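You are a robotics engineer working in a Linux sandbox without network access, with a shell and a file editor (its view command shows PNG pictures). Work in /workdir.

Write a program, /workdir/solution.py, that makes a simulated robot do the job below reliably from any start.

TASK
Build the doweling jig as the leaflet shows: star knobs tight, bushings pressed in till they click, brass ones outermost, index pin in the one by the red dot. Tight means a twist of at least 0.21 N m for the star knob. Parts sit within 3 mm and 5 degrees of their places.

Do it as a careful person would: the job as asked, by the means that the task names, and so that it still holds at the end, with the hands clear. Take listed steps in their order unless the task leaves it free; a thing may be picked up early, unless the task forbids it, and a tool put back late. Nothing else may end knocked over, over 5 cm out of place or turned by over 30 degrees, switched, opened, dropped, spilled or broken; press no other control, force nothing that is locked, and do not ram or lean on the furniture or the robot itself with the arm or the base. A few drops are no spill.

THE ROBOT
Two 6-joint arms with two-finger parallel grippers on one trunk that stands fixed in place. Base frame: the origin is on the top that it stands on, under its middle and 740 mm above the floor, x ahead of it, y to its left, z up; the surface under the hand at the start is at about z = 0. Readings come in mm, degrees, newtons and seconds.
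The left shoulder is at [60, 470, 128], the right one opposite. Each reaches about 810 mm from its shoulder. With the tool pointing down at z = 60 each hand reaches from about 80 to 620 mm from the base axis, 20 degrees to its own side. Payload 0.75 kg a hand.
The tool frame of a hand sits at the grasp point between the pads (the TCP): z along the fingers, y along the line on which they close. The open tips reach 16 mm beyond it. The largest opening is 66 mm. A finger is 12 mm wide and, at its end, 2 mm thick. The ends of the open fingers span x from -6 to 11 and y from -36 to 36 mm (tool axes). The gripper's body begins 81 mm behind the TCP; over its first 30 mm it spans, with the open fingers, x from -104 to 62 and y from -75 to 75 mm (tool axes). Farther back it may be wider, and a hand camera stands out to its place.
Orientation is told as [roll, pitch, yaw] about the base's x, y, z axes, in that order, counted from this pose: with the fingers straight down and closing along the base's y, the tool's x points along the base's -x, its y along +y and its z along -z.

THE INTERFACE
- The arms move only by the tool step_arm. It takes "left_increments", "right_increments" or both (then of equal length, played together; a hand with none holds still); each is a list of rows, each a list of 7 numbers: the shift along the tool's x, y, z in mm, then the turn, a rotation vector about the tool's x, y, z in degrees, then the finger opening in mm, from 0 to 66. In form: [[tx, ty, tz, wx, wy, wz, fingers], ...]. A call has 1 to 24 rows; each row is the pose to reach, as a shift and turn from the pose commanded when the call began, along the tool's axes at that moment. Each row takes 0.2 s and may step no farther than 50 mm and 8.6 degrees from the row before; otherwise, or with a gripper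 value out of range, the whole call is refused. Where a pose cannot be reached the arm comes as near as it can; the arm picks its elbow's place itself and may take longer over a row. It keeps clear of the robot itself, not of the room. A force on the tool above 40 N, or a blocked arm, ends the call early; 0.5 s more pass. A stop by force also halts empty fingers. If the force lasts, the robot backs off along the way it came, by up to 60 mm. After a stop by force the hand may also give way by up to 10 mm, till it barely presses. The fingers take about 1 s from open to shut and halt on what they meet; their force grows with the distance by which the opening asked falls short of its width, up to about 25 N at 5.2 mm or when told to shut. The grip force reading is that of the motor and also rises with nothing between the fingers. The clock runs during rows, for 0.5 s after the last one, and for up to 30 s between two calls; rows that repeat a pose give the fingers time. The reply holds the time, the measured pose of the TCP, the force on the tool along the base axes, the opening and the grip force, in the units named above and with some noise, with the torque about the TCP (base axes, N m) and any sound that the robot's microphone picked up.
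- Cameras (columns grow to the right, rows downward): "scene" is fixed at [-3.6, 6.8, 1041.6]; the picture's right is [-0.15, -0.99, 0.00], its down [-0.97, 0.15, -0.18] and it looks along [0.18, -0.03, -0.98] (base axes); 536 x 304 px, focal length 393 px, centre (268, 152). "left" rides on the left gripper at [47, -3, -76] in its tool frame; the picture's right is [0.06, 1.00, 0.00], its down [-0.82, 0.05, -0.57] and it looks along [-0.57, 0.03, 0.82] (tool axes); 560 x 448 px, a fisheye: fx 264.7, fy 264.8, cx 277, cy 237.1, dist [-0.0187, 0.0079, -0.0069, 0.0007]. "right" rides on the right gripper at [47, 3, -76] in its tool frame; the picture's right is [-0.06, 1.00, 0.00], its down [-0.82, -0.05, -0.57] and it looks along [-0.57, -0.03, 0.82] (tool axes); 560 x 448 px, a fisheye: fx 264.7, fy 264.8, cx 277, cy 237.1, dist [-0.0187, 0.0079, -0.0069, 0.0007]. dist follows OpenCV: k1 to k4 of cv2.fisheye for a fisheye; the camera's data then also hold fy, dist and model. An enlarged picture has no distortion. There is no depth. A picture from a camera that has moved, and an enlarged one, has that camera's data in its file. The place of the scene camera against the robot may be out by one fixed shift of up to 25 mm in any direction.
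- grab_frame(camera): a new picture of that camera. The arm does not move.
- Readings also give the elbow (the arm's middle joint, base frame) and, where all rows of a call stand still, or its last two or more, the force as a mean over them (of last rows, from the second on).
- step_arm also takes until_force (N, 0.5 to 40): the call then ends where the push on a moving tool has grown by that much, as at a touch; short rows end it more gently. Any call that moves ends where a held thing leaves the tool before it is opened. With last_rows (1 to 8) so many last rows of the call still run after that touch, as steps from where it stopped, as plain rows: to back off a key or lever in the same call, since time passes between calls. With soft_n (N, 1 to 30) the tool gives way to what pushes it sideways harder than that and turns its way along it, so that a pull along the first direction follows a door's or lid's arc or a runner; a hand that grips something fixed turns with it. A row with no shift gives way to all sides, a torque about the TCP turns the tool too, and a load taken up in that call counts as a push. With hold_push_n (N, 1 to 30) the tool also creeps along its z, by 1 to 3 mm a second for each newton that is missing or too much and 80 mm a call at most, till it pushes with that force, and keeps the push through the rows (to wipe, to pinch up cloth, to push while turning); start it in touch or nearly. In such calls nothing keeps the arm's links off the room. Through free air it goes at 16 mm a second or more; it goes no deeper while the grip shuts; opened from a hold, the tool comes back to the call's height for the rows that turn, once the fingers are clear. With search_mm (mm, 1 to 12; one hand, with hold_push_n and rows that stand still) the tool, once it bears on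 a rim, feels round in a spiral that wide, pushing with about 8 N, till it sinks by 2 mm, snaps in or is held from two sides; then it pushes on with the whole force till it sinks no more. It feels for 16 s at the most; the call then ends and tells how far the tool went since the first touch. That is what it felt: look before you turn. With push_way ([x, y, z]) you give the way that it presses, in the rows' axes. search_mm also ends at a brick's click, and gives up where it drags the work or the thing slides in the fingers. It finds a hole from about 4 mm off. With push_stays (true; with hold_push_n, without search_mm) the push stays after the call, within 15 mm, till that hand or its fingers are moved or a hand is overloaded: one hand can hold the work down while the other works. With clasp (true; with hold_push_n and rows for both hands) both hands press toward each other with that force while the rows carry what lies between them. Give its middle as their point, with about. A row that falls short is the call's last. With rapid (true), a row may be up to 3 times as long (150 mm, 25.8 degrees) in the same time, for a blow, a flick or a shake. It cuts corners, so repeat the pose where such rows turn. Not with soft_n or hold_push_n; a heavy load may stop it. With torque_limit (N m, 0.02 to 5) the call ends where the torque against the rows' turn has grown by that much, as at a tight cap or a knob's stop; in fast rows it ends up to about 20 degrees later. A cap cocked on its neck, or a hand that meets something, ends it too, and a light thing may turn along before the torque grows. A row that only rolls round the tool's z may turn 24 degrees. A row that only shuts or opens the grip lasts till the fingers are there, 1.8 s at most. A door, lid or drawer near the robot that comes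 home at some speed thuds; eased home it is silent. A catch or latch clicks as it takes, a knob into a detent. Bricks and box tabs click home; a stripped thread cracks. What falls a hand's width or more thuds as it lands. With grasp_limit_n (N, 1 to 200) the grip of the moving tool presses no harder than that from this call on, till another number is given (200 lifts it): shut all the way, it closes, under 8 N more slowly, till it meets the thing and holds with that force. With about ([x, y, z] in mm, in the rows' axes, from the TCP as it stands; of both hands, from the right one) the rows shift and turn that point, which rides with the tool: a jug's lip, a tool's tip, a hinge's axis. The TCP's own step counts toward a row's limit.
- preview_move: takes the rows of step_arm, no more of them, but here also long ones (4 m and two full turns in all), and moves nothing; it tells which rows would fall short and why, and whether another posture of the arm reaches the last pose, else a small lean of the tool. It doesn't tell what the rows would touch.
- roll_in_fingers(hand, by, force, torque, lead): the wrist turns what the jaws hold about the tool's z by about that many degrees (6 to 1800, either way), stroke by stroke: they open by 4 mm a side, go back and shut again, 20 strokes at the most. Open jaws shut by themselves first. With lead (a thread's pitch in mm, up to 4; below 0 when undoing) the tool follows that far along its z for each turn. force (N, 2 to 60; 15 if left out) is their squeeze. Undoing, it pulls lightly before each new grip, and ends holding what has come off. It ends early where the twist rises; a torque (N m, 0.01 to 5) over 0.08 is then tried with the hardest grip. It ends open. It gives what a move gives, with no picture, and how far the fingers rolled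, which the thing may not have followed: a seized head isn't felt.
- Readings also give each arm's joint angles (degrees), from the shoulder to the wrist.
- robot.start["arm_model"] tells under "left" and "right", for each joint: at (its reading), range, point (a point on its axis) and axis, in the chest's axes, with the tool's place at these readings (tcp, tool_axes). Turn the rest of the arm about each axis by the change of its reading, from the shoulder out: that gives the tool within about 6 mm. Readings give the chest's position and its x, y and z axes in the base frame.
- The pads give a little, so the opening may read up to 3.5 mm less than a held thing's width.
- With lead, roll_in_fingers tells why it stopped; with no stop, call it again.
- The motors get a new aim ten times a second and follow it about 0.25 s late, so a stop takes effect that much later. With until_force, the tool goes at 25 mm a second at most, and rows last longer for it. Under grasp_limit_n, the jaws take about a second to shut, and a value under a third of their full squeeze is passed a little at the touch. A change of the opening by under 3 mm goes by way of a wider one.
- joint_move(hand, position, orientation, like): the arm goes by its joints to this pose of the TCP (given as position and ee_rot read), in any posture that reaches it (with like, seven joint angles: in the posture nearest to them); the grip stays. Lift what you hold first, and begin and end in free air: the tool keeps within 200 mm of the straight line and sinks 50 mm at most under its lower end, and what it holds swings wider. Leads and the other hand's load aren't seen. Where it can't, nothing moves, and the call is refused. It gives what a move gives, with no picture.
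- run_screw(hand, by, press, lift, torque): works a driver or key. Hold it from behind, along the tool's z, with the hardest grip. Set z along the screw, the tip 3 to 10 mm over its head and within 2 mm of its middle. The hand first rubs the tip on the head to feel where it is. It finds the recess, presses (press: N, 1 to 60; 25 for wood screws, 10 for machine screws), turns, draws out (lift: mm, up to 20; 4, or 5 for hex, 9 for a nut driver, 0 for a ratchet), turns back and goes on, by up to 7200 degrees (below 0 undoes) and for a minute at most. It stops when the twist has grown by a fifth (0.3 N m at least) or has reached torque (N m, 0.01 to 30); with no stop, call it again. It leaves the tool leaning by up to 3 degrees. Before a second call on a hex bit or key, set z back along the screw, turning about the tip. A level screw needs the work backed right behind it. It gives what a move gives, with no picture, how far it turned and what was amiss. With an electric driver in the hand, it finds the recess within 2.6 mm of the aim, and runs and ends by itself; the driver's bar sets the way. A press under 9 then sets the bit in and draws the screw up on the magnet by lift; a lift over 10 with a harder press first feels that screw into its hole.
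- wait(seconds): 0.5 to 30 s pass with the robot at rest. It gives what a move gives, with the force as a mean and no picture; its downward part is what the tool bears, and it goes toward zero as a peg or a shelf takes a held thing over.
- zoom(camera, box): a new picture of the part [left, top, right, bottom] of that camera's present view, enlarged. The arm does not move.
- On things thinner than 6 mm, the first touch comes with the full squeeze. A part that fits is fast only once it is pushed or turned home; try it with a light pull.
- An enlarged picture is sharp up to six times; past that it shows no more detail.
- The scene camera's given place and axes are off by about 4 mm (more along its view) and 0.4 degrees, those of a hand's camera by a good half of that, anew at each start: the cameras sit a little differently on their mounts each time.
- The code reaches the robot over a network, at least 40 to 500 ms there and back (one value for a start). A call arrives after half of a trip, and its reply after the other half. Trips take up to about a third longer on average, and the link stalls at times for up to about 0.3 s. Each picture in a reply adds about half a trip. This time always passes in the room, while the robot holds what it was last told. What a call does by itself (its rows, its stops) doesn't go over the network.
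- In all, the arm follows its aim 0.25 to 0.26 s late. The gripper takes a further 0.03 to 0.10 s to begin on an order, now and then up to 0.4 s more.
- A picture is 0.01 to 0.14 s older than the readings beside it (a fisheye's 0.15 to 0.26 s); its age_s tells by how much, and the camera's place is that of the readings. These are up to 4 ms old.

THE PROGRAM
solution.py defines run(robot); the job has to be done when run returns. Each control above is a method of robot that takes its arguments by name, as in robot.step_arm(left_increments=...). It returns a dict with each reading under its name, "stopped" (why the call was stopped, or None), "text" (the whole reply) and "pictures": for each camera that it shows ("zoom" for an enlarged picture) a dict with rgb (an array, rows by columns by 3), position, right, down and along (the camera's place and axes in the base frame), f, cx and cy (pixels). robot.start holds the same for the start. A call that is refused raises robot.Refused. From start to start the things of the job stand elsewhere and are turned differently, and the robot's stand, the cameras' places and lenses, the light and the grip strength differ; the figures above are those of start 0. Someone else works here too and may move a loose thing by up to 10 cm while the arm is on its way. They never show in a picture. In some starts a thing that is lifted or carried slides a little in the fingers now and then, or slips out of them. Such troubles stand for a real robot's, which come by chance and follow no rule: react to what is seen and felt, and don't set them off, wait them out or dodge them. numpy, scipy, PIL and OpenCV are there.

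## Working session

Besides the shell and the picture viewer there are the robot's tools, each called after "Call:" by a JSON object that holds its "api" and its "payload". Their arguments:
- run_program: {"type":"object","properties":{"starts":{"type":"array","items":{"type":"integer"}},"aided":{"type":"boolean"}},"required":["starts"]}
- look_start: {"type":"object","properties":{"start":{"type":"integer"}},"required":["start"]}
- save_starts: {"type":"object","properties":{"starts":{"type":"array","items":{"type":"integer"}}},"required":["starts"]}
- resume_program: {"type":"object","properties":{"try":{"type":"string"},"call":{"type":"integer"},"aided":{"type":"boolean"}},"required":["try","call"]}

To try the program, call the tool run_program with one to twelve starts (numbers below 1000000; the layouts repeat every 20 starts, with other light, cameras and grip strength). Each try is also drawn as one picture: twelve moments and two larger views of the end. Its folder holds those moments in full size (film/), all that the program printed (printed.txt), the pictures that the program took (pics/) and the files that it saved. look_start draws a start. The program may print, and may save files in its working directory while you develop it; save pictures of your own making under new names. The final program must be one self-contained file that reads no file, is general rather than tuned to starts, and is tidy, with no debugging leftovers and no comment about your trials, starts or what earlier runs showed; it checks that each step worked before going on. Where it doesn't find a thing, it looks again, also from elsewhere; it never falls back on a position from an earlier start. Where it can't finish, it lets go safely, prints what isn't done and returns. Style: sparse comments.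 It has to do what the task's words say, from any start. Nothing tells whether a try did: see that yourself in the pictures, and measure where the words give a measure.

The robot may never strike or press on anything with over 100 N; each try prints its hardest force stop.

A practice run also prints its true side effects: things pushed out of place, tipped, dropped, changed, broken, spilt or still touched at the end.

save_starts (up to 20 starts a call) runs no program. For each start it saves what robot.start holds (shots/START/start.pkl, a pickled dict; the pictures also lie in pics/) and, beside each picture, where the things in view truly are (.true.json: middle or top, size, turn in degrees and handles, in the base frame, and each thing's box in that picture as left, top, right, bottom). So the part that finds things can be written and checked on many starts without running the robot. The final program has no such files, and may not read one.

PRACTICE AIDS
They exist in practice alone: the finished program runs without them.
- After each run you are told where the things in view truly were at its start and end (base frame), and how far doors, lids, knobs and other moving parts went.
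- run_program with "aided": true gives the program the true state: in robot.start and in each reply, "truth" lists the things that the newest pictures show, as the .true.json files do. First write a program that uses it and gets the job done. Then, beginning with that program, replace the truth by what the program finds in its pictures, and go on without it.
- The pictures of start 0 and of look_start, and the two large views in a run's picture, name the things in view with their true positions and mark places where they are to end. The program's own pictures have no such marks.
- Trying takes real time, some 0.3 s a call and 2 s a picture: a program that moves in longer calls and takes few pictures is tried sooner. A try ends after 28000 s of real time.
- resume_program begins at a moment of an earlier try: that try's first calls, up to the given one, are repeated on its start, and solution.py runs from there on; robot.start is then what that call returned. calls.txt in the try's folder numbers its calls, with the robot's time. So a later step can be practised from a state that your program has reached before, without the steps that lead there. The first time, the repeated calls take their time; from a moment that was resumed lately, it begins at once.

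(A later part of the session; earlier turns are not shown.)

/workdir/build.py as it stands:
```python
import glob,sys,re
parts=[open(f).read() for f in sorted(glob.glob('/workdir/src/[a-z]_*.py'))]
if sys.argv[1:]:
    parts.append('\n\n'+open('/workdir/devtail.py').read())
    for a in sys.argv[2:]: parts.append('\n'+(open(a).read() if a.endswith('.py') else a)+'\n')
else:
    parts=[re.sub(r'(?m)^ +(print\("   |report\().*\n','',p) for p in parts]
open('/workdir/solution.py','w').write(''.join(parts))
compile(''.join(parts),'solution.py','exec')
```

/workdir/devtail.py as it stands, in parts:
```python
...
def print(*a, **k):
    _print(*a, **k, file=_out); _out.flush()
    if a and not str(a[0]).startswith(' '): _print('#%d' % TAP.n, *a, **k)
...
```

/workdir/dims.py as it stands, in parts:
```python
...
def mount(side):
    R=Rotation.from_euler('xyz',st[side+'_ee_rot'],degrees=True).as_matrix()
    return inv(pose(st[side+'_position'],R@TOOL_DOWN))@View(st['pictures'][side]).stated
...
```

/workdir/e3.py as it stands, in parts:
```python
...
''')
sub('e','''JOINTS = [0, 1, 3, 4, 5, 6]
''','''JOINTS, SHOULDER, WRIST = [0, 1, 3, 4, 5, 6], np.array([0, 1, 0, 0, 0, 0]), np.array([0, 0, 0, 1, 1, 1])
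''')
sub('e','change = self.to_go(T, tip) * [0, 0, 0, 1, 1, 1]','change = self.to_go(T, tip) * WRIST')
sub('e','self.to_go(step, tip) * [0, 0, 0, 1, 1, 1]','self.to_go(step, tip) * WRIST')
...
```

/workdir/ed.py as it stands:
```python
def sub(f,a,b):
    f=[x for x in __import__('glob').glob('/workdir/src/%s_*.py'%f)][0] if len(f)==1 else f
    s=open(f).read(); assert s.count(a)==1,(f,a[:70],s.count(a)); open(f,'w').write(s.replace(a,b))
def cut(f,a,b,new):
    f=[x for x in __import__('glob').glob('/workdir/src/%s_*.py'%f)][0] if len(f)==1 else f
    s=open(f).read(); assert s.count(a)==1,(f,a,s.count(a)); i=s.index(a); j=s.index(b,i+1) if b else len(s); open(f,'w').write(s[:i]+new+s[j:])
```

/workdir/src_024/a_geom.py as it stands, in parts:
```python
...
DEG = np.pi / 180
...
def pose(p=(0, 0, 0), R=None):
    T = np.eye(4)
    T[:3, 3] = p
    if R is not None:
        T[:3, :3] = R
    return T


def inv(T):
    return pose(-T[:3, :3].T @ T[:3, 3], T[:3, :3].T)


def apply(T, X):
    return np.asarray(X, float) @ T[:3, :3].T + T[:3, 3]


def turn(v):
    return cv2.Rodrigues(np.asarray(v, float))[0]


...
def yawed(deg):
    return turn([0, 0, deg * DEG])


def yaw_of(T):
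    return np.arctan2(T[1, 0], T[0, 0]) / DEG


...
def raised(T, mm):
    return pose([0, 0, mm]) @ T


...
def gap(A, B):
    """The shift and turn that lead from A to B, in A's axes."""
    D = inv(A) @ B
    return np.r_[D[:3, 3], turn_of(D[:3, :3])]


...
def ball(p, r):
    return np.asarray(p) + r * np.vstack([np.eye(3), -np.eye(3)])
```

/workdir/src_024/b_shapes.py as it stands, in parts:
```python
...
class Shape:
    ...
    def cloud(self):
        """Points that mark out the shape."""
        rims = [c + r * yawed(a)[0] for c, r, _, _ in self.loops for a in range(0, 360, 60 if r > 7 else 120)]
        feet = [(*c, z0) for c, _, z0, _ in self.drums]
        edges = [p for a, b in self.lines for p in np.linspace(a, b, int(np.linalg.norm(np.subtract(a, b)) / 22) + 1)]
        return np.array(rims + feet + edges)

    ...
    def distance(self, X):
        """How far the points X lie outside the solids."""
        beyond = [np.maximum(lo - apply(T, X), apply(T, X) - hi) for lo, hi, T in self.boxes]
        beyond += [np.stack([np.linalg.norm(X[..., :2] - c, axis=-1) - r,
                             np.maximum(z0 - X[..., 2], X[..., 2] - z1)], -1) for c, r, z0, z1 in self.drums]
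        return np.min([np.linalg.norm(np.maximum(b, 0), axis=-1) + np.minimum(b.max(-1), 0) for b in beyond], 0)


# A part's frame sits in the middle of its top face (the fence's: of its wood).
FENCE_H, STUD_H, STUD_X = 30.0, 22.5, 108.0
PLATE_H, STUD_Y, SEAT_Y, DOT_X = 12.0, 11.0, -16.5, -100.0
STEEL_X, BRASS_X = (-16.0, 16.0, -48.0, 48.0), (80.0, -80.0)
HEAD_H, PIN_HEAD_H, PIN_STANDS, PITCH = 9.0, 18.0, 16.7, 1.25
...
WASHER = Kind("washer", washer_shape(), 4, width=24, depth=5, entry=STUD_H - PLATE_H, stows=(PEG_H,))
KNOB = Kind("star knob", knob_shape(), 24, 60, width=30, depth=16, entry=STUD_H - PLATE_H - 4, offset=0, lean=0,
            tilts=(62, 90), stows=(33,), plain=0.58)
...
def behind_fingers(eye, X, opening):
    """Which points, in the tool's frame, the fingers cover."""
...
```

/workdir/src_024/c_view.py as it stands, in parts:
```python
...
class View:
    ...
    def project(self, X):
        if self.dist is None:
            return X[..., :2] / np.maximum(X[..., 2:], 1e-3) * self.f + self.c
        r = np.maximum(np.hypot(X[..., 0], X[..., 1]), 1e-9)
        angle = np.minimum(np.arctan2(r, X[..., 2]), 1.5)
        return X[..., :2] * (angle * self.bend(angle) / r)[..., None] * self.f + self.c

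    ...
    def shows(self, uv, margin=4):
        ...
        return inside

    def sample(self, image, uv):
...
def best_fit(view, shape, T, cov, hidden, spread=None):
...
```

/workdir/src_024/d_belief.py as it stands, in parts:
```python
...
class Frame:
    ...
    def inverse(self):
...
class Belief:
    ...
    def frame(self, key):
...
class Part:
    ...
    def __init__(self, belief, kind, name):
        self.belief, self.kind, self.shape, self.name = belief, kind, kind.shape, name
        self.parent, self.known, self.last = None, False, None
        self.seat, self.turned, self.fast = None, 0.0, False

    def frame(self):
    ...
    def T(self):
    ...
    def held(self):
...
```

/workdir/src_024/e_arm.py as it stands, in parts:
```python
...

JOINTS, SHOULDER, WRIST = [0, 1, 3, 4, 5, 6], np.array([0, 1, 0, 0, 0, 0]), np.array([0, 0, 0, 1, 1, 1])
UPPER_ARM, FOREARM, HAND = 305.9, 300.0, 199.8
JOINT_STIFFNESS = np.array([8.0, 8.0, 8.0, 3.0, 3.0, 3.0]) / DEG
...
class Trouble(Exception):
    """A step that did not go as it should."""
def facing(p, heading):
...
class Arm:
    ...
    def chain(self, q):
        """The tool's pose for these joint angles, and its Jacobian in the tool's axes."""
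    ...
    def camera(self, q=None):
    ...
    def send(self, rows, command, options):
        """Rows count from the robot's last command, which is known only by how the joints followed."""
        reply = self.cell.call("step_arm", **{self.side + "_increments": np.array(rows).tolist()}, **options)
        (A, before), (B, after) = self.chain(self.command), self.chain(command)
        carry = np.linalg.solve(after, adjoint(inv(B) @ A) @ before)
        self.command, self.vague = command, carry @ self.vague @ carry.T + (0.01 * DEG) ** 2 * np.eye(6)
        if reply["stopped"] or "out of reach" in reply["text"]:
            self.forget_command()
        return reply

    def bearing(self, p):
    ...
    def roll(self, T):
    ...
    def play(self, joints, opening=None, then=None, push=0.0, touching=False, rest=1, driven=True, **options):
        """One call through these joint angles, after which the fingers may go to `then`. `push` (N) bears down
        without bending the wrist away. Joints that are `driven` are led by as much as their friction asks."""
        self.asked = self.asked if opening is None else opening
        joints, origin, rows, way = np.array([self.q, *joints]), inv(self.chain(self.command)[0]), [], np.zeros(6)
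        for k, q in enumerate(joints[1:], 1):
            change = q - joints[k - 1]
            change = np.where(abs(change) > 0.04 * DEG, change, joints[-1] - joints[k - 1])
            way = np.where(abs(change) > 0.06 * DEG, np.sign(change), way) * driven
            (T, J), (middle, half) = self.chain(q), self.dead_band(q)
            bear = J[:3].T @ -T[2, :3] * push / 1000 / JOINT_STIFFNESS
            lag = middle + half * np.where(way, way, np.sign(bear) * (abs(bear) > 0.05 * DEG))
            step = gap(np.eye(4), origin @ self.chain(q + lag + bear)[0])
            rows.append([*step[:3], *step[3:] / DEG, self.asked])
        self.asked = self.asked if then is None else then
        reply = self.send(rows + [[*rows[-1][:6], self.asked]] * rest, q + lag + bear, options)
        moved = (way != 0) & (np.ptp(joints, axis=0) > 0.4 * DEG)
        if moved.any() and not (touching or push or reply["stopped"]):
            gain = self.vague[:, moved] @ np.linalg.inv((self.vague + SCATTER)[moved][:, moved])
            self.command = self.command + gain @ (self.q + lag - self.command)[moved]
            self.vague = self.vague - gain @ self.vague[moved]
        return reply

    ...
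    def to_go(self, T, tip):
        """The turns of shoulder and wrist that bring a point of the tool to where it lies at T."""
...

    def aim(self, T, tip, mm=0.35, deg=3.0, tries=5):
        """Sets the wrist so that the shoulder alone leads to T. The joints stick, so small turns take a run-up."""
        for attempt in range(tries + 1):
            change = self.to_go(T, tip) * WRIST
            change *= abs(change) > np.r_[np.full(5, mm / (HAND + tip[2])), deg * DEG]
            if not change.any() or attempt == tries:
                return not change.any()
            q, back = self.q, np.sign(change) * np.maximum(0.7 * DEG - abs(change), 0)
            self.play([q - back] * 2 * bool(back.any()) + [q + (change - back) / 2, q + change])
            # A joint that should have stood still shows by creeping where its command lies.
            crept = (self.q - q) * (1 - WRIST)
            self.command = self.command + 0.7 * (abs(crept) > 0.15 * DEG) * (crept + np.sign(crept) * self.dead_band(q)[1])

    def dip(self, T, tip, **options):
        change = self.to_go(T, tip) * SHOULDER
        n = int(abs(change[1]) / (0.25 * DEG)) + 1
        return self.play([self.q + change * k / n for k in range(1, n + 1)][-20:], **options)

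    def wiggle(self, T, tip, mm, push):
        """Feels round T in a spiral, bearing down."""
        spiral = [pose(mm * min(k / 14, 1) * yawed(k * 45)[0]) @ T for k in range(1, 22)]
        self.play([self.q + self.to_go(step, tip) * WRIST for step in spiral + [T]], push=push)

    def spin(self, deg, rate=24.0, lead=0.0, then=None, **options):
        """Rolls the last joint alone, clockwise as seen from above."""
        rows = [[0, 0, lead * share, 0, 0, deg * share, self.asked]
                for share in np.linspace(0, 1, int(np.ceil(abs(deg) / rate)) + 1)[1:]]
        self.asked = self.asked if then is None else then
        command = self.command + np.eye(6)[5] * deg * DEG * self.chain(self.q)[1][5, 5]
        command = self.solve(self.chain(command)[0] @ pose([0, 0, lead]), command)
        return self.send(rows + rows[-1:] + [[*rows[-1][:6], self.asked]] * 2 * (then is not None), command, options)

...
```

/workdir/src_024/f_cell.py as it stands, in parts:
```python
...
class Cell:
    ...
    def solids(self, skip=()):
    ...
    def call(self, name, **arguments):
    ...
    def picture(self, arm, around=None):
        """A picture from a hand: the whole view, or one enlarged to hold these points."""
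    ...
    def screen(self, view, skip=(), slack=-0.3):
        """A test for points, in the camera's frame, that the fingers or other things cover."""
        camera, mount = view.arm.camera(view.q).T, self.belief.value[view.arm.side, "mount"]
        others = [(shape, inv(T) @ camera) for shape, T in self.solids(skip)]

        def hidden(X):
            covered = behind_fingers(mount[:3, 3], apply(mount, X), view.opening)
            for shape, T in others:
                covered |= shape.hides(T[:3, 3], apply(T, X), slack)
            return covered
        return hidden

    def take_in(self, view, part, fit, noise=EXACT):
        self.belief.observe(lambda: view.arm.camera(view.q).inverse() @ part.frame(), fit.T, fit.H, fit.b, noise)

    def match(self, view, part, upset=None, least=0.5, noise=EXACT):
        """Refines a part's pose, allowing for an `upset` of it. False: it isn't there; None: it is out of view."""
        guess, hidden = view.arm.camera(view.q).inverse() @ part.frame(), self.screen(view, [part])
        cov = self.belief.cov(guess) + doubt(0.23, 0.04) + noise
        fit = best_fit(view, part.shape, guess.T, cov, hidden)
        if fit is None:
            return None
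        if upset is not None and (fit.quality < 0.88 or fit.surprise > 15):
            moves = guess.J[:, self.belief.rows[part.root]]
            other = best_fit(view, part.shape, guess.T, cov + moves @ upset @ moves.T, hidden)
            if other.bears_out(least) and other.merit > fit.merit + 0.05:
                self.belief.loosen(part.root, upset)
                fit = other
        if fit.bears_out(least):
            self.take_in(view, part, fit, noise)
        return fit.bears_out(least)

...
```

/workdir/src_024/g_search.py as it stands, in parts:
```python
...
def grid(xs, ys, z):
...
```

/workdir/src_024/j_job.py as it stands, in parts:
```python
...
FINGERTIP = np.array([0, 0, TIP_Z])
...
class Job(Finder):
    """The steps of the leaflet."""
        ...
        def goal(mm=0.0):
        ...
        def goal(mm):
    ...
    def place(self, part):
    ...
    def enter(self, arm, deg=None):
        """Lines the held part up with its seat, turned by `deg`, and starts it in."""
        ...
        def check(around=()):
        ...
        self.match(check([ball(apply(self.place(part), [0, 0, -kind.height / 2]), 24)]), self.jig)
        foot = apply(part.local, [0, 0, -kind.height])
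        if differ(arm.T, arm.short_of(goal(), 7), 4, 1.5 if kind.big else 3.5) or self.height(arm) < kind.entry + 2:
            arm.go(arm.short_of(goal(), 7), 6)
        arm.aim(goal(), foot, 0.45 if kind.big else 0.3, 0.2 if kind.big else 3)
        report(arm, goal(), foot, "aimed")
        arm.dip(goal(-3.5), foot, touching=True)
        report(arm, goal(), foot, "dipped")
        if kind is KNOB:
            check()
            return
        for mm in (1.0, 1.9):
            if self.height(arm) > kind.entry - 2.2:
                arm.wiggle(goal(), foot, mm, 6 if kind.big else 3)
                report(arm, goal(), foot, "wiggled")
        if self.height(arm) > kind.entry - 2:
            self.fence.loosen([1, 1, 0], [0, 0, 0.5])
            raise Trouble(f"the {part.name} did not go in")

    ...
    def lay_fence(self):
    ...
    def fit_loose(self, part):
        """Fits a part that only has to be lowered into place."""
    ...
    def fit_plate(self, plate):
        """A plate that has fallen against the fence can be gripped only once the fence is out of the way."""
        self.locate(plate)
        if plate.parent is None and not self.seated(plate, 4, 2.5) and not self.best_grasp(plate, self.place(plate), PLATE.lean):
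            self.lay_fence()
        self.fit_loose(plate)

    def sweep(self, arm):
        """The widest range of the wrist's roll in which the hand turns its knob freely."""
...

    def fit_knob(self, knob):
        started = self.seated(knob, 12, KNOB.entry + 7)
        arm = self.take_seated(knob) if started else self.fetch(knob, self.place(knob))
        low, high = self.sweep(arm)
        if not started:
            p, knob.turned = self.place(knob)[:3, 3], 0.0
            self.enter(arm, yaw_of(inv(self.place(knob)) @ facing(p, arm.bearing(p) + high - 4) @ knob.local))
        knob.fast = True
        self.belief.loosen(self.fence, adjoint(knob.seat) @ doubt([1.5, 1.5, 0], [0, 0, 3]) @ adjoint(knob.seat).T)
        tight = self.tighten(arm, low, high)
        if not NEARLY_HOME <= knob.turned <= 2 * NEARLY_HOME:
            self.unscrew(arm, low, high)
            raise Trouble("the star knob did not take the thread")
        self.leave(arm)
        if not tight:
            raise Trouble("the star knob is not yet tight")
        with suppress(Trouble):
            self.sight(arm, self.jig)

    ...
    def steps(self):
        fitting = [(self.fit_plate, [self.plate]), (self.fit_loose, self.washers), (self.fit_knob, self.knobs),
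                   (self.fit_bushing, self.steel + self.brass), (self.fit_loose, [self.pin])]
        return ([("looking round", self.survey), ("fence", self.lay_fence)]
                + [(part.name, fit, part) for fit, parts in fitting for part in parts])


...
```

```bash
cd /workdir && grep -h "tight after" runs/02[234]_*/detail.txt | awk '{printf "%s ", $3}'; echo; for r in runs/024_start16[0124] runs/024_start17[38]; do grep -h -E "regrip" $r/detail.txt | sed -E 's/.*rise ([-0-9.]+) .*/\1/' | tr '\n' ' '; echo; done; awk '/== step 5/{p=1} /== step 6/{p=0} p' runs/024_start161/detail.txt | cut -c1-110 | sed -n 5,45p
```

```text
1719 1722 1712 1717 1714 1728 1716 1717 1715 1716 1713 1715 1000 1713 1722 1717 1720 1723 1738 1716 1738 1741 1715 1709 1714 1823 1719 1717 1717 1716 1715 1717 1715 1718 1715 1720 1716 1719 
0.6 0.3 -0.7 -2.8 -3.3 1.9 0.2 -1.5 -2.7 -1.2 
0.8 -0.9 -1.1 -1.6 -1.6 -2.2 -1.8 -1.7 -1.5 -1.2 -1.2 -0.4 1.1 1.9 0.5 -0.6 -1.7 -2.4 -2.6 -3.7 -3.3 -2.2 0.8 
1.1 -2.1 -2.3 -4.4 -1.3 -0.3 -2.5 -3.6 -5.3 -4.2 
0.4 0.1 -0.1 -0.8 -0.9 -2.1 -2.0 -2.0 -1.6 -2.0 -1.9 -1.4 0.4 2.1 0.4 0.6 -0.1 -3.3 -4.1 -3.9 -1.2 
1.0 2.0 0.2 -1.3 -1.6 -2.3 -1.9 -3.0 -2.0 -1.7 -1.6 0.0 1.1 2.3 1.2 0.1 -0.5 -1.3 -1.6 -1.9 -2.0 -2.2 -1.5 -0.8 -0.8 1.0 1.3 1.8 
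0.6 0.6 -0.1 -0.9 -2.4 -2.6 -2.5 -1.7 -0.8 0.1 -0.2 -1.2 -0.8 0.2 0.4 -0.2 -0.9 -1.7 -2.5 -2.4 -1.4 
  #139 match star knob ok  q0.90 n222 s1 [-0.  -0.   0.2] grip [-0.2  0.  -0.3] tilt 0.8
  #139 match plate ok  q0.99 n168 s4 [ 0.3 -0.1  0.4]
  #144 aimed [-0.3 -0.7  5. ] [-0.2  0.3  0.1] F [-3.5 -6.8 -2.9] w 28.6
  #145 dipped [-0.8 -1.7 -1.9] [-0.6 -0.5  0.2] F [-2.6 -5.2  6.7] w 28.6
  #146 match star knob ok  q0.93 n240 s2 [-0.1 -0.  -0.1] grip [-0.2  0.  -0.3] tilt 0.3
   stroke 155 [320.  -15.   73.8] twist 0.07 [-0.8 -0.6  8.4]
   regrip [320.9 -14.2  75.6] rise 0.8 28.6 idle 0.02 [0.8 2.1 0.2]
   stroke 275 [320.1 -14.2  75.1] twist 0.02 [-0.5 -0.1 -0.4]
   regrip [319.6 -14.4  75.2] rise -0.9 28.6 idle 0.02 [-3.  -5.   0.1]
   stroke 395 [320.2 -14.7  74.9] twist 0.06 [ 0.3 -1.2  1. ]
   regrip [320.6 -14.7  75. ] rise -1.1 28.6 idle 0.01 [0.4 1.6 0.1]
   stroke 515 [319.6 -15.9  75. ] twist 0.07 [ -8.6 -14.1   0.3]
   regrip [320.9 -14.1  75.2] rise -1.6 28.6 idle 0.02 [2.3 4.6 0.8]
   stroke 635 [320.  -14.6  74.6] twist 0.04 [0.1 2.  0. ]
   regrip [320.5 -13.7  75. ] rise -1.6 28.6 idle 0.05 [1.8 4.5 2.2]
   stroke 755 [320.2 -14.6  74.8] twist 0.07 [-2.7 -4.3 -0.4]
   regrip [320.  -14.6  74.5] rise -2.2 28.6 idle 0.03 [3.7 7.7 5. ]
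   stroke 874 [319.7 -15.3  73.9] twist 0.02 [-3.9 -7.1  0.7]
   regrip [320.6 -15.   73.9] rise -1.8 28.6 idle 0.01 [0.3 0.6 2.7]
   stroke 994 [319.7 -15.6  73.4] twist 0.07 [ -6.1 -10.8  -0.2]
   regrip [320.4 -15.1  73.1] rise -1.7 28.6 idle 0.02 [1.3 3.8 4.2]
   stroke 1114 [319.7 -15.1  72.8] twist 0.06 [-5.7 -8.5 -0.1]
   regrip [320.4 -15.3  72.6] rise -1.5 28.6 idle 0.03 [2.  2.3 5.4]
   stroke 1235 [319.8 -15.3  72.1] twist 0.02 [ 0.7 -0.2  3.2]
   regrip [320.9 -15.1  71.9] rise -1.2 28.6 idle 0.01 [-2.5 -4.4  0.1]
   stroke 1355 [319.8 -14.7  71.6] twist 0.07 [1.  0.5 2.3]
   regrip [320.7 -15.2  71.2] rise -1.2 28.6 idle 0.07 [-4.3 -8.2 -0.2]
   stroke 1475 [319.6 -15.5  70.4] twist 0.03 [-2.3 -4.2 16.1]
   regrip [320.4 -15.5  69.4] rise -0.4 28.6 idle 0.03 [1.2 0.7 1.6]
   stroke 1594 [319.8 -15.7  68.5] twist 0.05 [ 3.   6.6 16.9]
   regrip [319.6 -16.6  69.1] rise 1.1 28.6 idle 0.04 [ -8.6 -13.1   0.2]
  #189 step_arm STOP: stopped in row 10 (right hand): the torque grew by the amount asked; the commanded pose 
   stroke 1699 [319.4 -16.4  68. ] twist 0.14 [3.2 5.4 1.6]
   step 0.15 [-1.  -1.3 16.3] [319.4 -16.3  67.9]
   step 0.23 [-1.5 -3.6 15.1] [319.4 -16.3  67.8]
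   step 0.22 [-1.8 -4.1 15.3] [319.4 -16.2  67.8]
   regrip [321.  -14.9  67.8] rise 1.9 28.6 idle 0.07 [2.8 6.  1.6]
   step 0.23 [ 1.7  2.6 14.7] [320.9 -14.8  67.6]
   step 0.23 [-4.2 -7.6 11.8] [320.9 -14.9  67.6]
   step 0.32 [-0.1 -1.6 13.3] [320.8 -15.   67.6]
   step 0.28 [-2.4 -5.3 15.7] [320.8 -15.   67.6]
```

```bash
cd /workdir && sed -n 1,58p src/c_view.py; cat ed.py; grep -n "^def " src/a_geom.py
```

```text
# ---------------------------------------------------------------- pictures

class View:
    """One picture with its lens."""

    def __init__(self, picture):
        self.rgb = np.ascontiguousarray(picture["rgb"], dtype=np.uint8)
        self.h, self.w = self.rgb.shape[:2]
        U, _, Vt = np.linalg.svd(np.column_stack([picture[k] for k in ("right", "down", "along")]))
        self.stated = pose(picture["position"], U @ Vt)
        self.f = np.array([picture["f"], picture.get("fy", picture["f"])], float)
        self.c = np.array([picture["cx"], picture["cy"]], float) - 0.5
        self.dist = picture["dist"] if picture.get("model") == "fisheye" else None
        self.tones = np.sqrt(self.rgb.astype(np.float32) + 8)
        self._maps = None
        self.arm, self.q, self.opening, self.white = None, None, 0.0, np.ones(3)

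    def bend(self, angle):
        a2, k = angle * angle, self.dist
        return 1 + a2 * (k[0] + a2 * (k[1] + a2 * (k[2] + a2 * k[3])))

    def project(self, X):
        if self.dist is None:
            return X[..., :2] / np.maximum(X[..., 2:], 1e-3) * self.f + self.c
        r = np.maximum(np.hypot(X[..., 0], X[..., 1]), 1e-9)
        angle = np.minimum(np.arctan2(r, X[..., 2]), 1.5)
        return X[..., :2] * (angle * self.bend(angle) / r)[..., None] * self.f + self.c

    def rays(self, uv):
        m = (np.asarray(uv, float) - self.c) / self.f
        if self.dist is None:
            return unit(np.concatenate([m, np.ones_like(m[..., :1])], -1))
        r = np.maximum(np.linalg.norm(m, axis=-1), 1e-9)
        angle = r
        for _ in range(6):
            angle = r / self.bend(angle)
        return np.concatenate([m * (np.sin(angle) / r)[..., None], np.cos(angle)[..., None]], -1)

    def shows(self, uv, margin=4):
        inside = (uv > margin).all(-1) & (uv < [self.w - 1 - margin, self.h - 1 - margin]).all(-1)
        if self.dist is not None:
            inside &= np.linalg.norm(uv - self.c, axis=-1) < 1.02 * self.f[0]
        return inside

    def sample(self, image, uv):
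        uv = uv.astype(np.float32)
        return cv2.remap(image, uv[..., 0], uv[..., 1], cv2.INTER_LINEAR, borderMode=cv2.BORDER_REPLICATE)

    def colours(self):
        """Brightness, yellowness and redness, with the camera's cast taken out."""
        rgb = cv2.GaussianBlur(self.rgb.astype(np.float32), (0, 0), 0.8)
        burnt = np.clip((rgb.min(2, keepdims=True) - 215) / 35, 0, 1)
        r, g, b = np.moveaxis(rgb / self.white ** (1 - burnt), 2, 0).astype(np.float32)
        yellow = (g - b) / (g + b + 20)
        return (r + g + b) / 3, yellow, (r - g) / (r + g + 20) - np.maximum(yellow, 0)

def sub(f,a,b):
    f=[x for x in __import__('glob').glob('/workdir/src/%s_*.py'%f)][0] if len(f)==1 else f
    s=open(f).read(); assert s.count(a)==1,(f,a[:70],s.count(a)); open(f,'w').write(s.replace(a,b))
def cut(f,a,b,new):
    f=[x for x in __import__('glob').glob('/workdir/src/%s_*.py'%f)][0] if len(f)==1 else f
    s=open(f).read(); assert s.count(a)==1,(f,a,s.count(a)); i=s.index(a); j=s.index(b,i+1) if b else len(s); open(f,'w').write(s[:i]+new+s[j:])
18:def pose(p=(0, 0, 0), R=None):
26:def inv(T):
30:def apply(T, X):
34:def turn(v):
38:def turn_of(R):
42:def yawed(deg):
46:def yaw_of(T):
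50:def tilt_of(T):
54:def flat(x, y, z, yaw=0.0):
58:def raised(T, mm):
62:def nudge(d):
66:def gap(A, B):
72:def wrap(deg, period=360):
76:def unit(v):
81:def skew(v):
85:def align(a, b):
91:def apart(A, B):
95:def differ(A, B, mm, deg):
100:def lack(value, least):
104:def ball(p, r):
```

```bash
cd /workdir && cat > e6.py <<'E'
from ed import *
# aim by shaking
sub('e','''JOINTS, SHOULDER, WRIST = [0, 1, 3, 4, 5, 6], np.array([0, 1, 0, 0, 0, 0]), np.array([0, 0, 0, 1, 1, 1])
''','''JOINTS = [0, 1, 3, 4, 5, 6]
SHOULDER, WRIST, ROLL = np.array([[0, 1, 0, 0, 0, 0], [0, 0, 0, 1, 1, 1], [0, 0, 0, 0, 0, 1]])
SHAKE = np.array([3.5, -3.5, 3.5, -3.5, 2.5, -1.5, 0.8, -0.4, 0]) * DEG
''')
cut('e','    def aim(self','    def dip(','''    def aim(self, T, tip, mm=0.35, deg=3.0):
        """Sets the wrist so that the shoulder alone leads to T. A shake of the last joint keeps the others from sticking."""
        for ease in np.linspace(1, 2.5, 6):
            change = self.to_go(T, tip) * WRIST
            if np.linalg.norm(change[3:5]) * (HAND + tip[2]) < ease * mm and abs(change[5]) < ease * deg * DEG:
                return
            q = self.q + change
            self.play([q + ROLL * angle for angle in SHAKE], touching=True, driven=False)
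            self.command = self.command + self.q - q

''')
cut('e','    def wiggle(self','    def spin(','''    def wiggle(self, T, tip, mm, push):
        """Feels round T in a spiral, bearing down and twisting the held part to and fro by a millimetre."""
        twist = min(SHAKE[0], 1 / np.linalg.norm(apply(self.held.local, self.held.shape.cloud())[:, :2], axis=1).max())
        spiral = [self.to_go(pose(mm * min(k / 14, 1) * yawed(k * 45)[0]) @ T, tip) + ROLL * twist * (-1) ** k for k in range(1, 22)]
        self.play([self.q + change * WRIST for change in spiral + [self.to_go(T, tip)]], push=push)

''')
sub('e','self.command + np.eye(6)[5] * deg','self.command + ROLL * deg')
sub('e','''            step = gap(np.eye(4), origin @ self.chain(q + lag + bear)[0])
            rows.append([*step[:3], *step[3:] / DEG, self.asked])
        self.asked = self.asked if then is None else then
        reply = self.send(rows + [[*rows[-1][:6], self.asked]] * rest, q + lag + bear, options)
''','''            aims.append(gap(np.eye(4), origin @ self.chain(q + lag + bear)[0]) / ([1] * 3 + [DEG] * 3))
        rows = [np.zeros(6)]
        for aim in aims + aims[-1:] * rest:
            step = aim - rows[-1]
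            rows.append(rows[-1] + step / max(1, np.linalg.norm(step[:3]) / 49, np.linalg.norm(step[3:]) / 8.5))
        openings = [self.asked] * len(aims) + [self.asked if then is None else then] * rest
        reply = self.send(np.c_[rows[1:], openings], q + lag + bear, options)
''')
sub('e','joints, origin, rows, way = np.array','joints, origin, aims, way = np.array')
sub('e','''        reply = self.cell.call("step_arm", **{self.side + "_increments": np.array(rows).tolist()}, **options)
''','''        self.asked = rows[-1][6]
        reply = self.cell.call("step_arm", **{self.side + "_increments": np.array(rows).tolist()}, **options)
''')
sub('e','''        self.asked = self.asked if then is None else then
        command = self.command + ROLL''','''        command = self.command + ROLL''')
sub('e','[[*rows[-1][:6], self.asked]] * 2 * (then is not None)','[[*rows[-1][:6], then]] * 2 * (then is not None)')
# assembly
sub('b','''

# A part's frame sits in''','''

class Group:
    """Several shapes, each at its pose, seen as one."""

    def __init__(self, members):
        self.members = members

    def edges(self, eye, step):
        found = [(T, *shape.edges(apply(inv(T), eye), step)) for shape, T in self.members]
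        return np.vstack([apply(T, X) for T, X, _ in found]), np.vstack([along @ T[:3, :3].T for T, _, along in found])

    def hides(self, eye, X, slack=0.15):
        return np.any([shape.hides(apply(inv(T), eye), apply(inv(T), X), slack) for shape, T in self.members], 0)


# A part's frame sits in''')
sub('d','self.seat, self.turned, self.fast = None, 0.0, False','self.seat, self.turned, self.fast, self.company = None, 0.0, False, []')
cut('f','        others = [(shape, inv(T) @ camera)','    def take_in','''        others = Group([(shape, inv(camera) @ T) for shape, T in self.solids(skip)])
        return lambda X: behind_fingers(mount[:3, 3], apply(mount, X), view.opening) | others.hides(np.zeros(3), X, slack)

''')
sub('f','''        guess, hidden = view.arm.camera(view.q).inverse() @ part.frame(), self.screen(view, [part])
''','''        group = [part] + [other for other in part.company if other.known and other.root is part.root]
        shape = Group([(other.shape, inv(part.T) @ other.T) for other in group])
        guess, hidden = view.arm.camera(view.q).inverse() @ part.frame(), self.screen(view, group)
''')
sub('f','fit = best_fit(view, part.shape, guess.T, cov, hidden)','fit = best_fit(view, shape, guess.T, cov, hidden)')
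sub('f','other = best_fit(view, part.shape, guess.T','other = best_fit(view, shape, guess.T')
sub('f','''"""Refines a part's pose, allowing for an `upset` of it. False: it isn't there; None: it is out of view."""''',
 '''"""Refines a part's pose by its edges and its company's, allowing for an `upset` of it.
        False: it isn't there; None: it is out of view."""''')
sub('j','''            self.lay_fence()
        self.fit_loose(plate)
''','''            self.lay_fence()
        self.fit_loose(plate)
        plate.company = [self.fence, *self.washers]
''')
# knob gate and pull
sub('j','''        if kind is KNOB:
            check()
            return
''','''        if kind is KNOB:
            check()
            if np.linalg.norm((apply(arm.T, foot) - apply(goal(), foot))[:2]) > 1.5:
                raise Trouble("the star knob missed its stud")
            return
''')
sub('j','''    def fit_knob(self, knob):''','''    def lifts_jig(self, arm):
        """A light pull. The jig rises with a knob that has taken the thread, and so keeps its place in the picture."""
        span, low = np.arange(-40, 40, 0.4), arm.T
        X = apply(self.place(arm.held), grid(span, span, -KNOB.height - WASHER.height))
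        before = self.picture(arm, ball(arm.held.T[:3, 3], 36))
        for mm in (5, 8):
            if arm.T[2, 3] < low[2, 3] + 3:
                arm.dip(raised(low, mm), FINGERTIP, touching=True)
        after = self.picture(arm, ball(arm.held.T[:3, 3], 36))
        kept, sunk = (apply(inv(arm.camera(view.q).T), X) for view in (before, after))
        hidden, seen = self.screen(after, [self.plate, self.fence, *self.washers], -2), self.plate.shape.distance(apply(inv(self.plate.T), X)) < 4
        for P in (kept, sunk):
            seen &= after.shows(after.project(P)) & ~hidden(P.reshape(-1, 3)).reshape(seen.shape)
        tones = before.sample(before.tones, before.project(kept))
        rose, stayed = (abs(after.sample(after.tones, after.project(P)) - tones)[seen].sum() for P in (kept, sunk))
        print("   pull %.1f rose %.2f stayed %.2f n %d" % (arm.T[2, 3] - low[2, 3], rose / seen.sum(), stayed / seen.sum(), seen.sum()))
        arm.dip(raised(low, -0.5), FINGERTIP, touching=True)
        return rose < stayed

    def start_knob(self, arm, low, high):
        """Sets the held knob on its stud and gives it a first turn. Let go before it is fast, it would topple."""
        knob, p = arm.held, self.place(arm.held)[:3, 3]
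        self.enter(arm, yaw_of(inv(self.place(knob)) @ facing(p, arm.bearing(p) + high - 4) @ knob.local))
        knob.turned = min(arm.roll(arm.T) - low, 299)
        arm.spin(knob.turned, 22, lead=knob.turned / 360 * PITCH)
        if not self.lifts_jig(arm):
            arm.spin(-knob.turned - 4, 22)
            raise Trouble("the star knob did not take the thread")

    def fit_knob(self, knob):''')
sub('j','''            p, knob.turned = self.place(knob)[:3, 3], 0.0
            self.enter(arm, yaw_of(inv(self.place(knob)) @ facing(p, arm.bearing(p) + high - 4) @ knob.local))
''','''            self.start_knob(arm, low, high)
''')
E
python e6.py && python build.py && python lint.py; grep -n "aim(" src/*.py
```

```text
unused global run
unused def run
unused def __matmul__
unused def force
2039 lines, longest 146
src/e_arm.py:225:    def aim(self, T, tip, mm=0.35, deg=3.0):
src/j_job.py:100:        arm.aim(goal(), FINGERTIP, 0.6)
src/j_job.py:237:        arm.aim(goal(), foot, 0.45 if kind.big else 0.3, 0.2 if kind.big else 3)
```

```bash
cd /workdir && cat > e7.py <<'E'
from ed import *
sub('j','''        plate.company = [self.fence, *self.washers]
''','''        plate.company.append(self.fence)

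    def fit_washer(self, washer):
        self.fit_loose(washer)
        self.plate.company.append(washer)
''')
sub('j','(self.fit_loose, self.washers)','(self.fit_washer, self.washers)')
sub('j','0.45 if kind.big else 0.3,','0.45 if kind.big else 0.35,')
E
python e7.py; cat > x_miss.py <<'E'
_home, _start = Job.home, Job.start_knob
OFF = {}
def home(self, arm, mm=0.0):
    return pose(OFF.get('now', np.zeros(3))) @ _home(self, arm, mm)
def start(self, arm, low, high):
    k = OFF[arm.held] = OFF.get(arm.held, 0) + 1
    a = np.random.default_rng(TAP.n).uniform(0, 360)
    OFF['now'] = yawed(a)[0] * {1: 4.0, 2: 2.6 if arm.held is self.knobs[0] else 1.8}.get(k, 0)
    print('INJECT offset', OFF['now'])
    try: _start(self, arm, low, high)
    finally: OFF['now'] = np.zeros(3)
Job.home, Job.start_knob = home, start
E
python build.py dev UNTIL=7 x_miss.py
```

```text
(no output)
```

Call:
{"api": "run_program", "payload": {"starts": [163,165,166,167,168], "aided": true}}

```text
start 163: the program ran to its end; ended at 423 s after 200 calls; force stops 0; side effects: none; picture: runs/029_start163/film.png
truly, at the start (base frame, mm): beech jig fence middle [365.0, -60.0, 26.0], turned -118.0 degrees; drilled jig plate middle [215.0, 305.0, 13.0], turned 168.0 degrees; index pin middle [408.0, -250.0, 24.0], turned -15.0 degrees; thick washer middle [240.0, 205.0, 24.0], turned -90.0 degrees; thick washer middle [240.0, 155.0, 24.0], turned -90.0 degrees; brass drill bushing middle [304.0, -297.0, 35.0], turned -83.0 degrees; steel drill bushing middle [253.0, -303.0, 35.0], turned -83.0 degrees; steel drill bushing middle [272.0, -452.0, 35.0], turned -83.0 degrees; steel drill bushing middle [311.0, -346.0, 35.0], turned -83.0 degrees; steel drill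 bushing middle [265.0, -402.0, 35.0], turned -83.0 degrees; brass drill bushing middle [259.0, -353.0, 35.0], turned -83.0 degrees; star knob middle [197.0, -183.0, 12.0], turned -149.0 degrees; star knob middle [113.0, -275.0, 12.0], turned 84.0 degrees; small primed panel middle [390.0, 650.0, 78.0], turned -90.0 degrees; bushing block middle [288.0, -374.0, 18.0], turned -83.0 degrees; small primed panel middle [320.0, 650.0, 78.0], turned -90.0 degrees
truly, at the end (base frame, mm): beech jig fence middle [248.0, -53.0, 26.0], turned -160.0 degrees; drilled jig plate middle [252.0, -64.0, 36.0], turned 20.0 degrees; index pin middle [408.0, -250.0, 24.0], turned -15.0 degrees; thick washer middle [146.0, -90.0, 44.0], turned -115.0 degrees; thick washer middle [349.0, -16.0, 44.0], turned -77.0 degrees; brass drill bushing middle [304.0, -297.0, 35.0], turned -83.0 degrees; steel drill bushing middle [253.0, -303.0, 35.0], turned -83.0 degrees; steel drill bushing middle [272.0, -452.0, 35.0], turned -83.0 degrees; steel drill bushing middle [311.0, -346.0, 35.0], turned -83.0 degrees; steel drill bushing middle [265.0, -402.0, 35.0], turned -83.0 degrees; brass drill bushing middle [259.0, -353.0, 35.0], turned -83.0 degrees; star knob middle [157.0, -224.0, 12.0], turned -153.0 degrees; star knob middle [113.0, -275.0, 12.0], turned 84.0 degrees; bushing block middle [288.0, -374.0, 18.0], turned -83.0 degrees; leaflet middle [584.0, -129.0, 133.0], turned -83.0 degrees; leaflet middle [619.0, 720.0, 133.0], turned -90.0 degrees
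#128 Trying again: the star knob is not where it was.
#136 Trying again: no hand can take the star knob to its place.
#146 Trying again: the star knob is not where it was.
#157 Trying again: the star knob is not where it was.
#168 Trying again: the star knob is not where it was.
#178 Trying again: the star knob is not where it was.
#189 Trying again: the star knob is not where it was.
#199 Stopped: the star knob is not where it was. Not done: star knob, star knob, steel bushing, steel bushing, steel bushing, steel bushing, brass bushing, brass bushing, index pin.
#200 sim 423 s real 498 s cpu 84 s

start 165: the program ran to its end; ended at 617 s after 308 calls; force stops 0; side effects: none; picture: runs/029_start165/film.png
truly, at the start (base frame, mm): beech jig fence middle [231.0, 58.0, 26.0], turned -124.0 degrees; drilled jig plate middle [230.0, 376.0, 16.0], turned 75.0 degrees; index pin middle [321.0, -201.0, 24.0], turned -150.0 degrees; thick washer middle [140.0, 305.0, 24.0], turned -90.0 degrees; thick washer middle [140.0, 255.0, 24.0], turned -90.0 degrees; brass drill bushing middle [243.0, -171.0, 35.0], turned -93.0 degrees; steel drill bushing middle [191.0, -169.0, 35.0], turned -93.0 degrees; steel drill bushing middle [183.0, -318.0, 35.0], turned -93.0 degrees; steel drill bushing middle [240.0, -221.0, 35.0], turned -93.0 degrees; steel drill bushing middle [186.0, -269.0, 35.0], turned -93.0 degrees; brass drill bushing middle [188.0, -219.0, 35.0], turned -93.0 degrees; star knob middle [104.0, -121.0, 12.0], turned 19.0 degrees; star knob middle [3.0, -192.0, 12.0], turned 54.0 degrees; leaflet middle [457.0, 87.0, 133.0], turned -95.0 degrees; bushing block middle [213.0, -245.0, 18.0], turned -93.0 degrees
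truly, at the end (base frame, mm): beech jig fence middle [197.0, 10.0, 26.0], turned -31.0 degrees; drilled jig plate middle [192.0, 2.0, 36.0], turned -31.0 degrees; index pin middle [321.0, -201.0, 24.0], turned -150.0 degrees; thick washer middle [105.0, 65.0, 44.0], turned -112.0 degrees; thick washer middle [290.0, -45.0, 44.0], turned -97.0 degrees; brass drill bushing middle [243.0, -171.0, 35.0], turned -93.0 degrees; steel drill bushing middle [191.0, -169.0, 35.0], turned -93.0 degrees; steel drill bushing middle [183.0, -318.0, 35.0], turned -93.0 degrees; steel drill bushing middle [240.0, -221.0, 35.0], turned -93.0 degrees; steel drill bushing middle [186.0, -269.0, 35.0], turned -93.0 degrees; brass drill bushing middle [188.0, -219.0, 35.0], turned -93.0 degrees; star knob middle [290.0, -45.0, 58.0], turned -149.0 degrees; star knob middle [104.0, 65.0, 58.0], turned 121.0 degrees; bushing block middle [213.0, -245.0, 18.0], turned -93.0 degrees; small primed panel middle [289.0, 750.0, 78.0], turned -90.0 degrees; small primed panel middle [220.0, 750.0, 78.0], turned -90.0 degrees
#48 Trying again: the fingers did not get round the fence.
#55 Trying again: the fingers did not get round the fence.
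#63 Trying again: the fingers did not get round the fence.
#104 Trying again: the plate did not go in.
#168 INJECT offset [-0.5 -4.   0. ]
#244 INJECT offset [ 3.3 -2.2  0. ]
#307 Stopped: dev stop. Not done: steel bushing, steel bushing, steel bushing, steel bushing, brass bushing, brass bushing, index pin.
#308 sim 617 s real 816 s cpu 36 s

start 166: the program ran to its end; ended at 596 s after 311 calls; force stops 0; side effects: none; picture: runs/029_start166/film.png
truly, at the start (base frame, mm): beech jig fence middle [344.0, -104.0, 26.0], turned -81.0 degrees; drilled jig plate middle [206.0, 289.0, 12.0], turned -18.0 degrees; index pin middle [347.0, -276.0, 24.0], turned 69.0 degrees; thick washer middle [190.0, 155.0, 24.0], turned -90.0 degrees; thick washer middle [190.0, 105.0, 24.0], turned -90.0 degrees; brass drill bushing middle [287.0, -337.0, 35.0], turned -87.0 degrees; steel drill bushing middle [235.0, -339.0, 35.0], turned -87.0 degrees; steel drill bushing middle [243.0, -489.0, 35.0], turned -87.0 degrees; steel drill bushing middle [290.0, -387.0, 35.0], turned -87.0 degrees; steel drill bushing middle [240.0, -439.0, 35.0], turned -87.0 degrees; brass drill bushing middle [238.0, -389.0, 35.0], turned -87.0 degrees; star knob middle [48.0, -179.0, 12.0], turned 96.0 degrees; star knob middle [101.0, -347.0, 12.0], turned 28.0 degrees; small primed panel middle [340.0, 600.0, 78.0], turned -90.0 degrees; small primed panel middle [270.0, 600.0, 78.0], turned -90.0 degrees; bushing block middle [265.0, -413.0, 18.0], turned -87.0 degrees
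truly, at the end (base frame, mm): beech jig fence middle [251.0, -97.0, 26.0], turned -124.0 degrees; drilled jig plate middle [260.0, -103.0, 36.0], turned 56.0 degrees; index pin middle [347.0, -276.0, 24.0], turned 69.0 degrees; thick washer middle [191.0, -186.0, 44.0], turned -73.0 degrees; thick washer middle [311.0, -8.0, 44.0], turned -47.0 degrees; brass drill bushing middle [287.0, -337.0, 35.0], turned -87.0 degrees; steel drill bushing middle [235.0, -339.0, 35.0], turned -87.0 degrees; steel drill bushing middle [243.0, -489.0, 35.0], turned -87.0 degrees; steel drill bushing middle [290.0, -387.0, 35.0], turned -87.0 degrees; steel drill bushing middle [240.0, -439.0, 35.0], turned -87.0 degrees; brass drill bushing middle [238.0, -389.0, 35.0], turned -87.0 degrees; star knob middle [312.0, -7.0, 58.0], turned -33.0 degrees; star knob middle [191.0, -186.0, 58.0], turned -81.0 degrees; bushing block middle [265.0, -413.0, 18.0], turned -87.0 degrees; small primed panel middle [270.0, 600.0, 78.0], turned -90.0 degrees; small primed panel middle [340.0, 600.0, 78.0], turned -90.0 degrees
#140 INJECT offset [-2.   3.5  0. ]
#157 Trying again: the star knob did not take the thread.
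#159 INJECT offset [1.  2.4 0. ]
#174 Trying again: the star knob did not take the thread.
#176 INJECT offset [0. 0. 0.]
#178 Trying again: the plate is not where it was.
#182 INJECT offset [ 0. -0.  0.]
#252 INJECT offset [-3.7  1.5  0. ]
#266 Trying again: the star knob did not take the thread.
#268 INJECT offset [1.8 0.4 0. ]
#310 Stopped: dev stop. Not done: steel bushing, steel bushing, steel bushing, steel bushing, brass bushing, brass bushing, index pin.
#311 sim 596 s real 820 s cpu 34 s

start 167: the program ran to its end; ended at 698 s after 315 calls; force stops 0; side effects: none; picture: runs/029_start167/film.png
truly, at the start (base frame, mm): beech jig fence middle [132.0, -13.0, 26.0], turned -84.0 degrees; drilled jig plate middle [416.0, 400.0, 6.0], turned 70.0 degrees; index pin middle [415.0, -256.0, 24.0], turned -116.0 degrees; thick washer middle [190.0, 305.0, 24.0], turned -90.0 degrees; thick washer middle [190.0, 255.0, 24.0], turned -90.0 degrees; brass drill bushing middle [296.0, -185.0, 35.0], turned -90.0 degrees; steel drill bushing middle [244.0, -185.0, 35.0], turned -90.0 degrees; steel drill bushing middle [244.0, -335.0, 35.0], turned -90.0 degrees; steel drill bushing middle [296.0, -235.0, 35.0], turned -90.0 degrees; steel drill bushing middle [244.0, -285.0, 35.0], turned -90.0 degrees; brass drill bushing middle [244.0, -235.0, 35.0], turned -90.0 degrees; star knob middle [150.0, -199.0, 12.0], turned -127.0 degrees; star knob middle [5.0, -241.0, 12.0], turned 137.0 degrees; small primed panel middle [340.0, 750.0, 78.0], turned -90.0 degrees; bushing block middle [270.0, -260.0, 18.0], turned -90.0 degrees; small primed panel middle [270.0, 750.0, 78.0], turned -90.0 degrees
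truly, at the end (base frame, mm): beech jig fence middle [208.0, 87.0, 26.0], turned 142.0 degrees; drilled jig plate middle [201.0, 78.0, 36.0], turned -38.0 degrees; index pin middle [415.0, -256.0, 24.0], turned -116.0 degrees; thick washer middle [123.0, 154.0, 44.0], turned -176.0 degrees; thick washer middle [293.0, 20.0, 44.0], turned -154.0 degrees; brass drill bushing middle [296.0, -185.0, 35.0], turned -90.0 degrees; steel drill bushing middle [244.0, -185.0, 35.0], turned -90.0 degrees; steel drill bushing middle [244.0, -335.0, 35.0], turned -90.0 degrees; steel drill bushing middle [296.0, -235.0, 35.0], turned -90.0 degrees; steel drill bushing middle [244.0, -285.0, 35.0], turned -90.0 degrees; brass drill bushing middle [244.0, -235.0, 35.0], turned -90.0 degrees; star knob middle [293.0, 21.0, 58.0], turned 26.0 degrees; star knob middle [6.0, -180.0, 12.0], turned 136.0 degrees; bushing block middle [270.0, -260.0, 18.0], turned -90.0 degrees; small primed panel middle [270.0, 750.0, 78.0], turned -90.0 degrees; small primed panel middle [340.0, 750.0, 78.0], turned -90.0 degrees
#133 INJECT offset [4.  0.6 0. ]
#146 Trying again: the star knob did not take the thread.
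#148 INJECT offset [-1.7  2.   0. ]
#208 Trying again: no hand can take the star knob to its place.
#231 Trying again: no hand can take the star knob to its place.
#243 Trying again: no hand can take the star knob to its place.
#254 Trying again: no hand can take the star knob to its place.
#265 Trying again: the star knob is not where it was.
#294 Trying again: the star knob is not where it was.
#304 Trying again: the star knob is not where it was.
#314 Stopped: the star knob is not where it was. Not done: star knob, steel bushing, steel bushing, steel bushing, steel bushing, brass bushing, brass bushing, index pin.
#315 sim 698 s real 879 s cpu 138 s

start 168: the program ran to its end; ended at 2173 s after 988 calls; force stops 0; side effects: none; picture: runs/029_start168/film.png
truly, at the start (base frame, mm): beech jig fence middle [351.0, -80.0, 26.0], turned 81.0 degrees; drilled jig plate middle [164.0, 208.0, 11.0], turned 163.0 degrees; index pin middle [381.0, -414.0, 29.0], turned -84.0 degrees; thick washer middle [240.0, 105.0, 24.0], turned -90.0 degrees; thick washer middle [240.0, 55.0, 24.0], turned -90.0 degrees; brass drill bushing middle [371.0, -315.0, 35.0], turned -84.0 degrees; steel drill bushing middle [319.0, -320.0, 35.0], turned -84.0 degrees; steel drill bushing middle [335.0, -469.0, 35.0], turned -84.0 degrees; steel drill bushing middle [376.0, -365.0, 35.0], turned -84.0 degrees; steel drill bushing middle [330.0, -420.0, 35.0], turned -84.0 degrees; brass drill bushing middle [324.0, -370.0, 35.0], turned -84.0 degrees; star knob middle [225.0, -254.0, 12.0], turned -7.0 degrees; star knob middle [204.0, -509.0, 12.0], turned -55.0 degrees; small primed panel middle [389.0, 550.0, 78.0], turned -90.0 degrees; small primed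 panel middle [320.0, 550.0, 78.0], turned -90.0 degrees; leaflet middle [618.0, 620.0, 133.0], turned -90.0 degrees
truly, at the end (base frame, mm): beech jig fence middle [227.0, -55.0, 26.0], turned 19.0 degrees; drilled jig plate middle [230.0, -65.0, 36.0], turned 19.0 degrees; index pin middle [381.0, -414.0, 29.0], turned -84.0 degrees; thick washer middle [211.0, 88.0, 7.0], turned 27.0 degrees; thick washer middle [328.0, -18.0, 51.0], turned -32.0 degrees; brass drill bushing middle [371.0, -315.0, 35.0], turned -84.0 degrees; steel drill bushing middle [319.0, -320.0, 35.0], turned -84.0 degrees; steel drill bushing middle [335.0, -469.0, 35.0], turned -84.0 degrees; steel drill bushing middle [376.0, -365.0, 35.0], turned -84.0 degrees; steel drill bushing middle [330.0, -420.0, 35.0], turned -84.0 degrees; brass drill bushing middle [324.0, -370.0, 35.0], turned -84.0 degrees; star knob middle [225.0, -254.0, 12.0], turned -7.0 degrees; star knob middle [204.0, -509.0, 12.0], turned -55.0 degrees; small primed panel middle [323.0, 551.0, 78.0], turned -90.0 degrees; bushing block middle [353.0, -392.0, 18.0], turned -84.0 degrees; small primed panel middle [382.0, 558.0, 78.0], turned -90.0 degrees
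#70 Trying again: the fence is not where it was.
#80 Trying again: the left arm stopped in row 12 (left hand): the held thing left the tool; the commanded pose is now the measured one.
#112 Trying again: the washer is not where it was.
#212 Trying again: the washer does not sit in its place.
#345 Trying again: the washer is nowhere to be seen.
#477 Trying again: the washer is nowhere to be seen.
#608 Trying again: the washer is nowhere to be seen.
#736 Trying again: the washer is nowhere to be seen.
#860 Trying again: the washer is nowhere to be seen.
#987 Stopped: the washer is nowhere to be seen. Not done: washer, washer, star knob, star knob, steel bushing, steel bushing, steel bushing, steel bushing, brass bushing, brass bushing, index pin.
#988 sim 2173 s real 2217 s cpu 236 s
```

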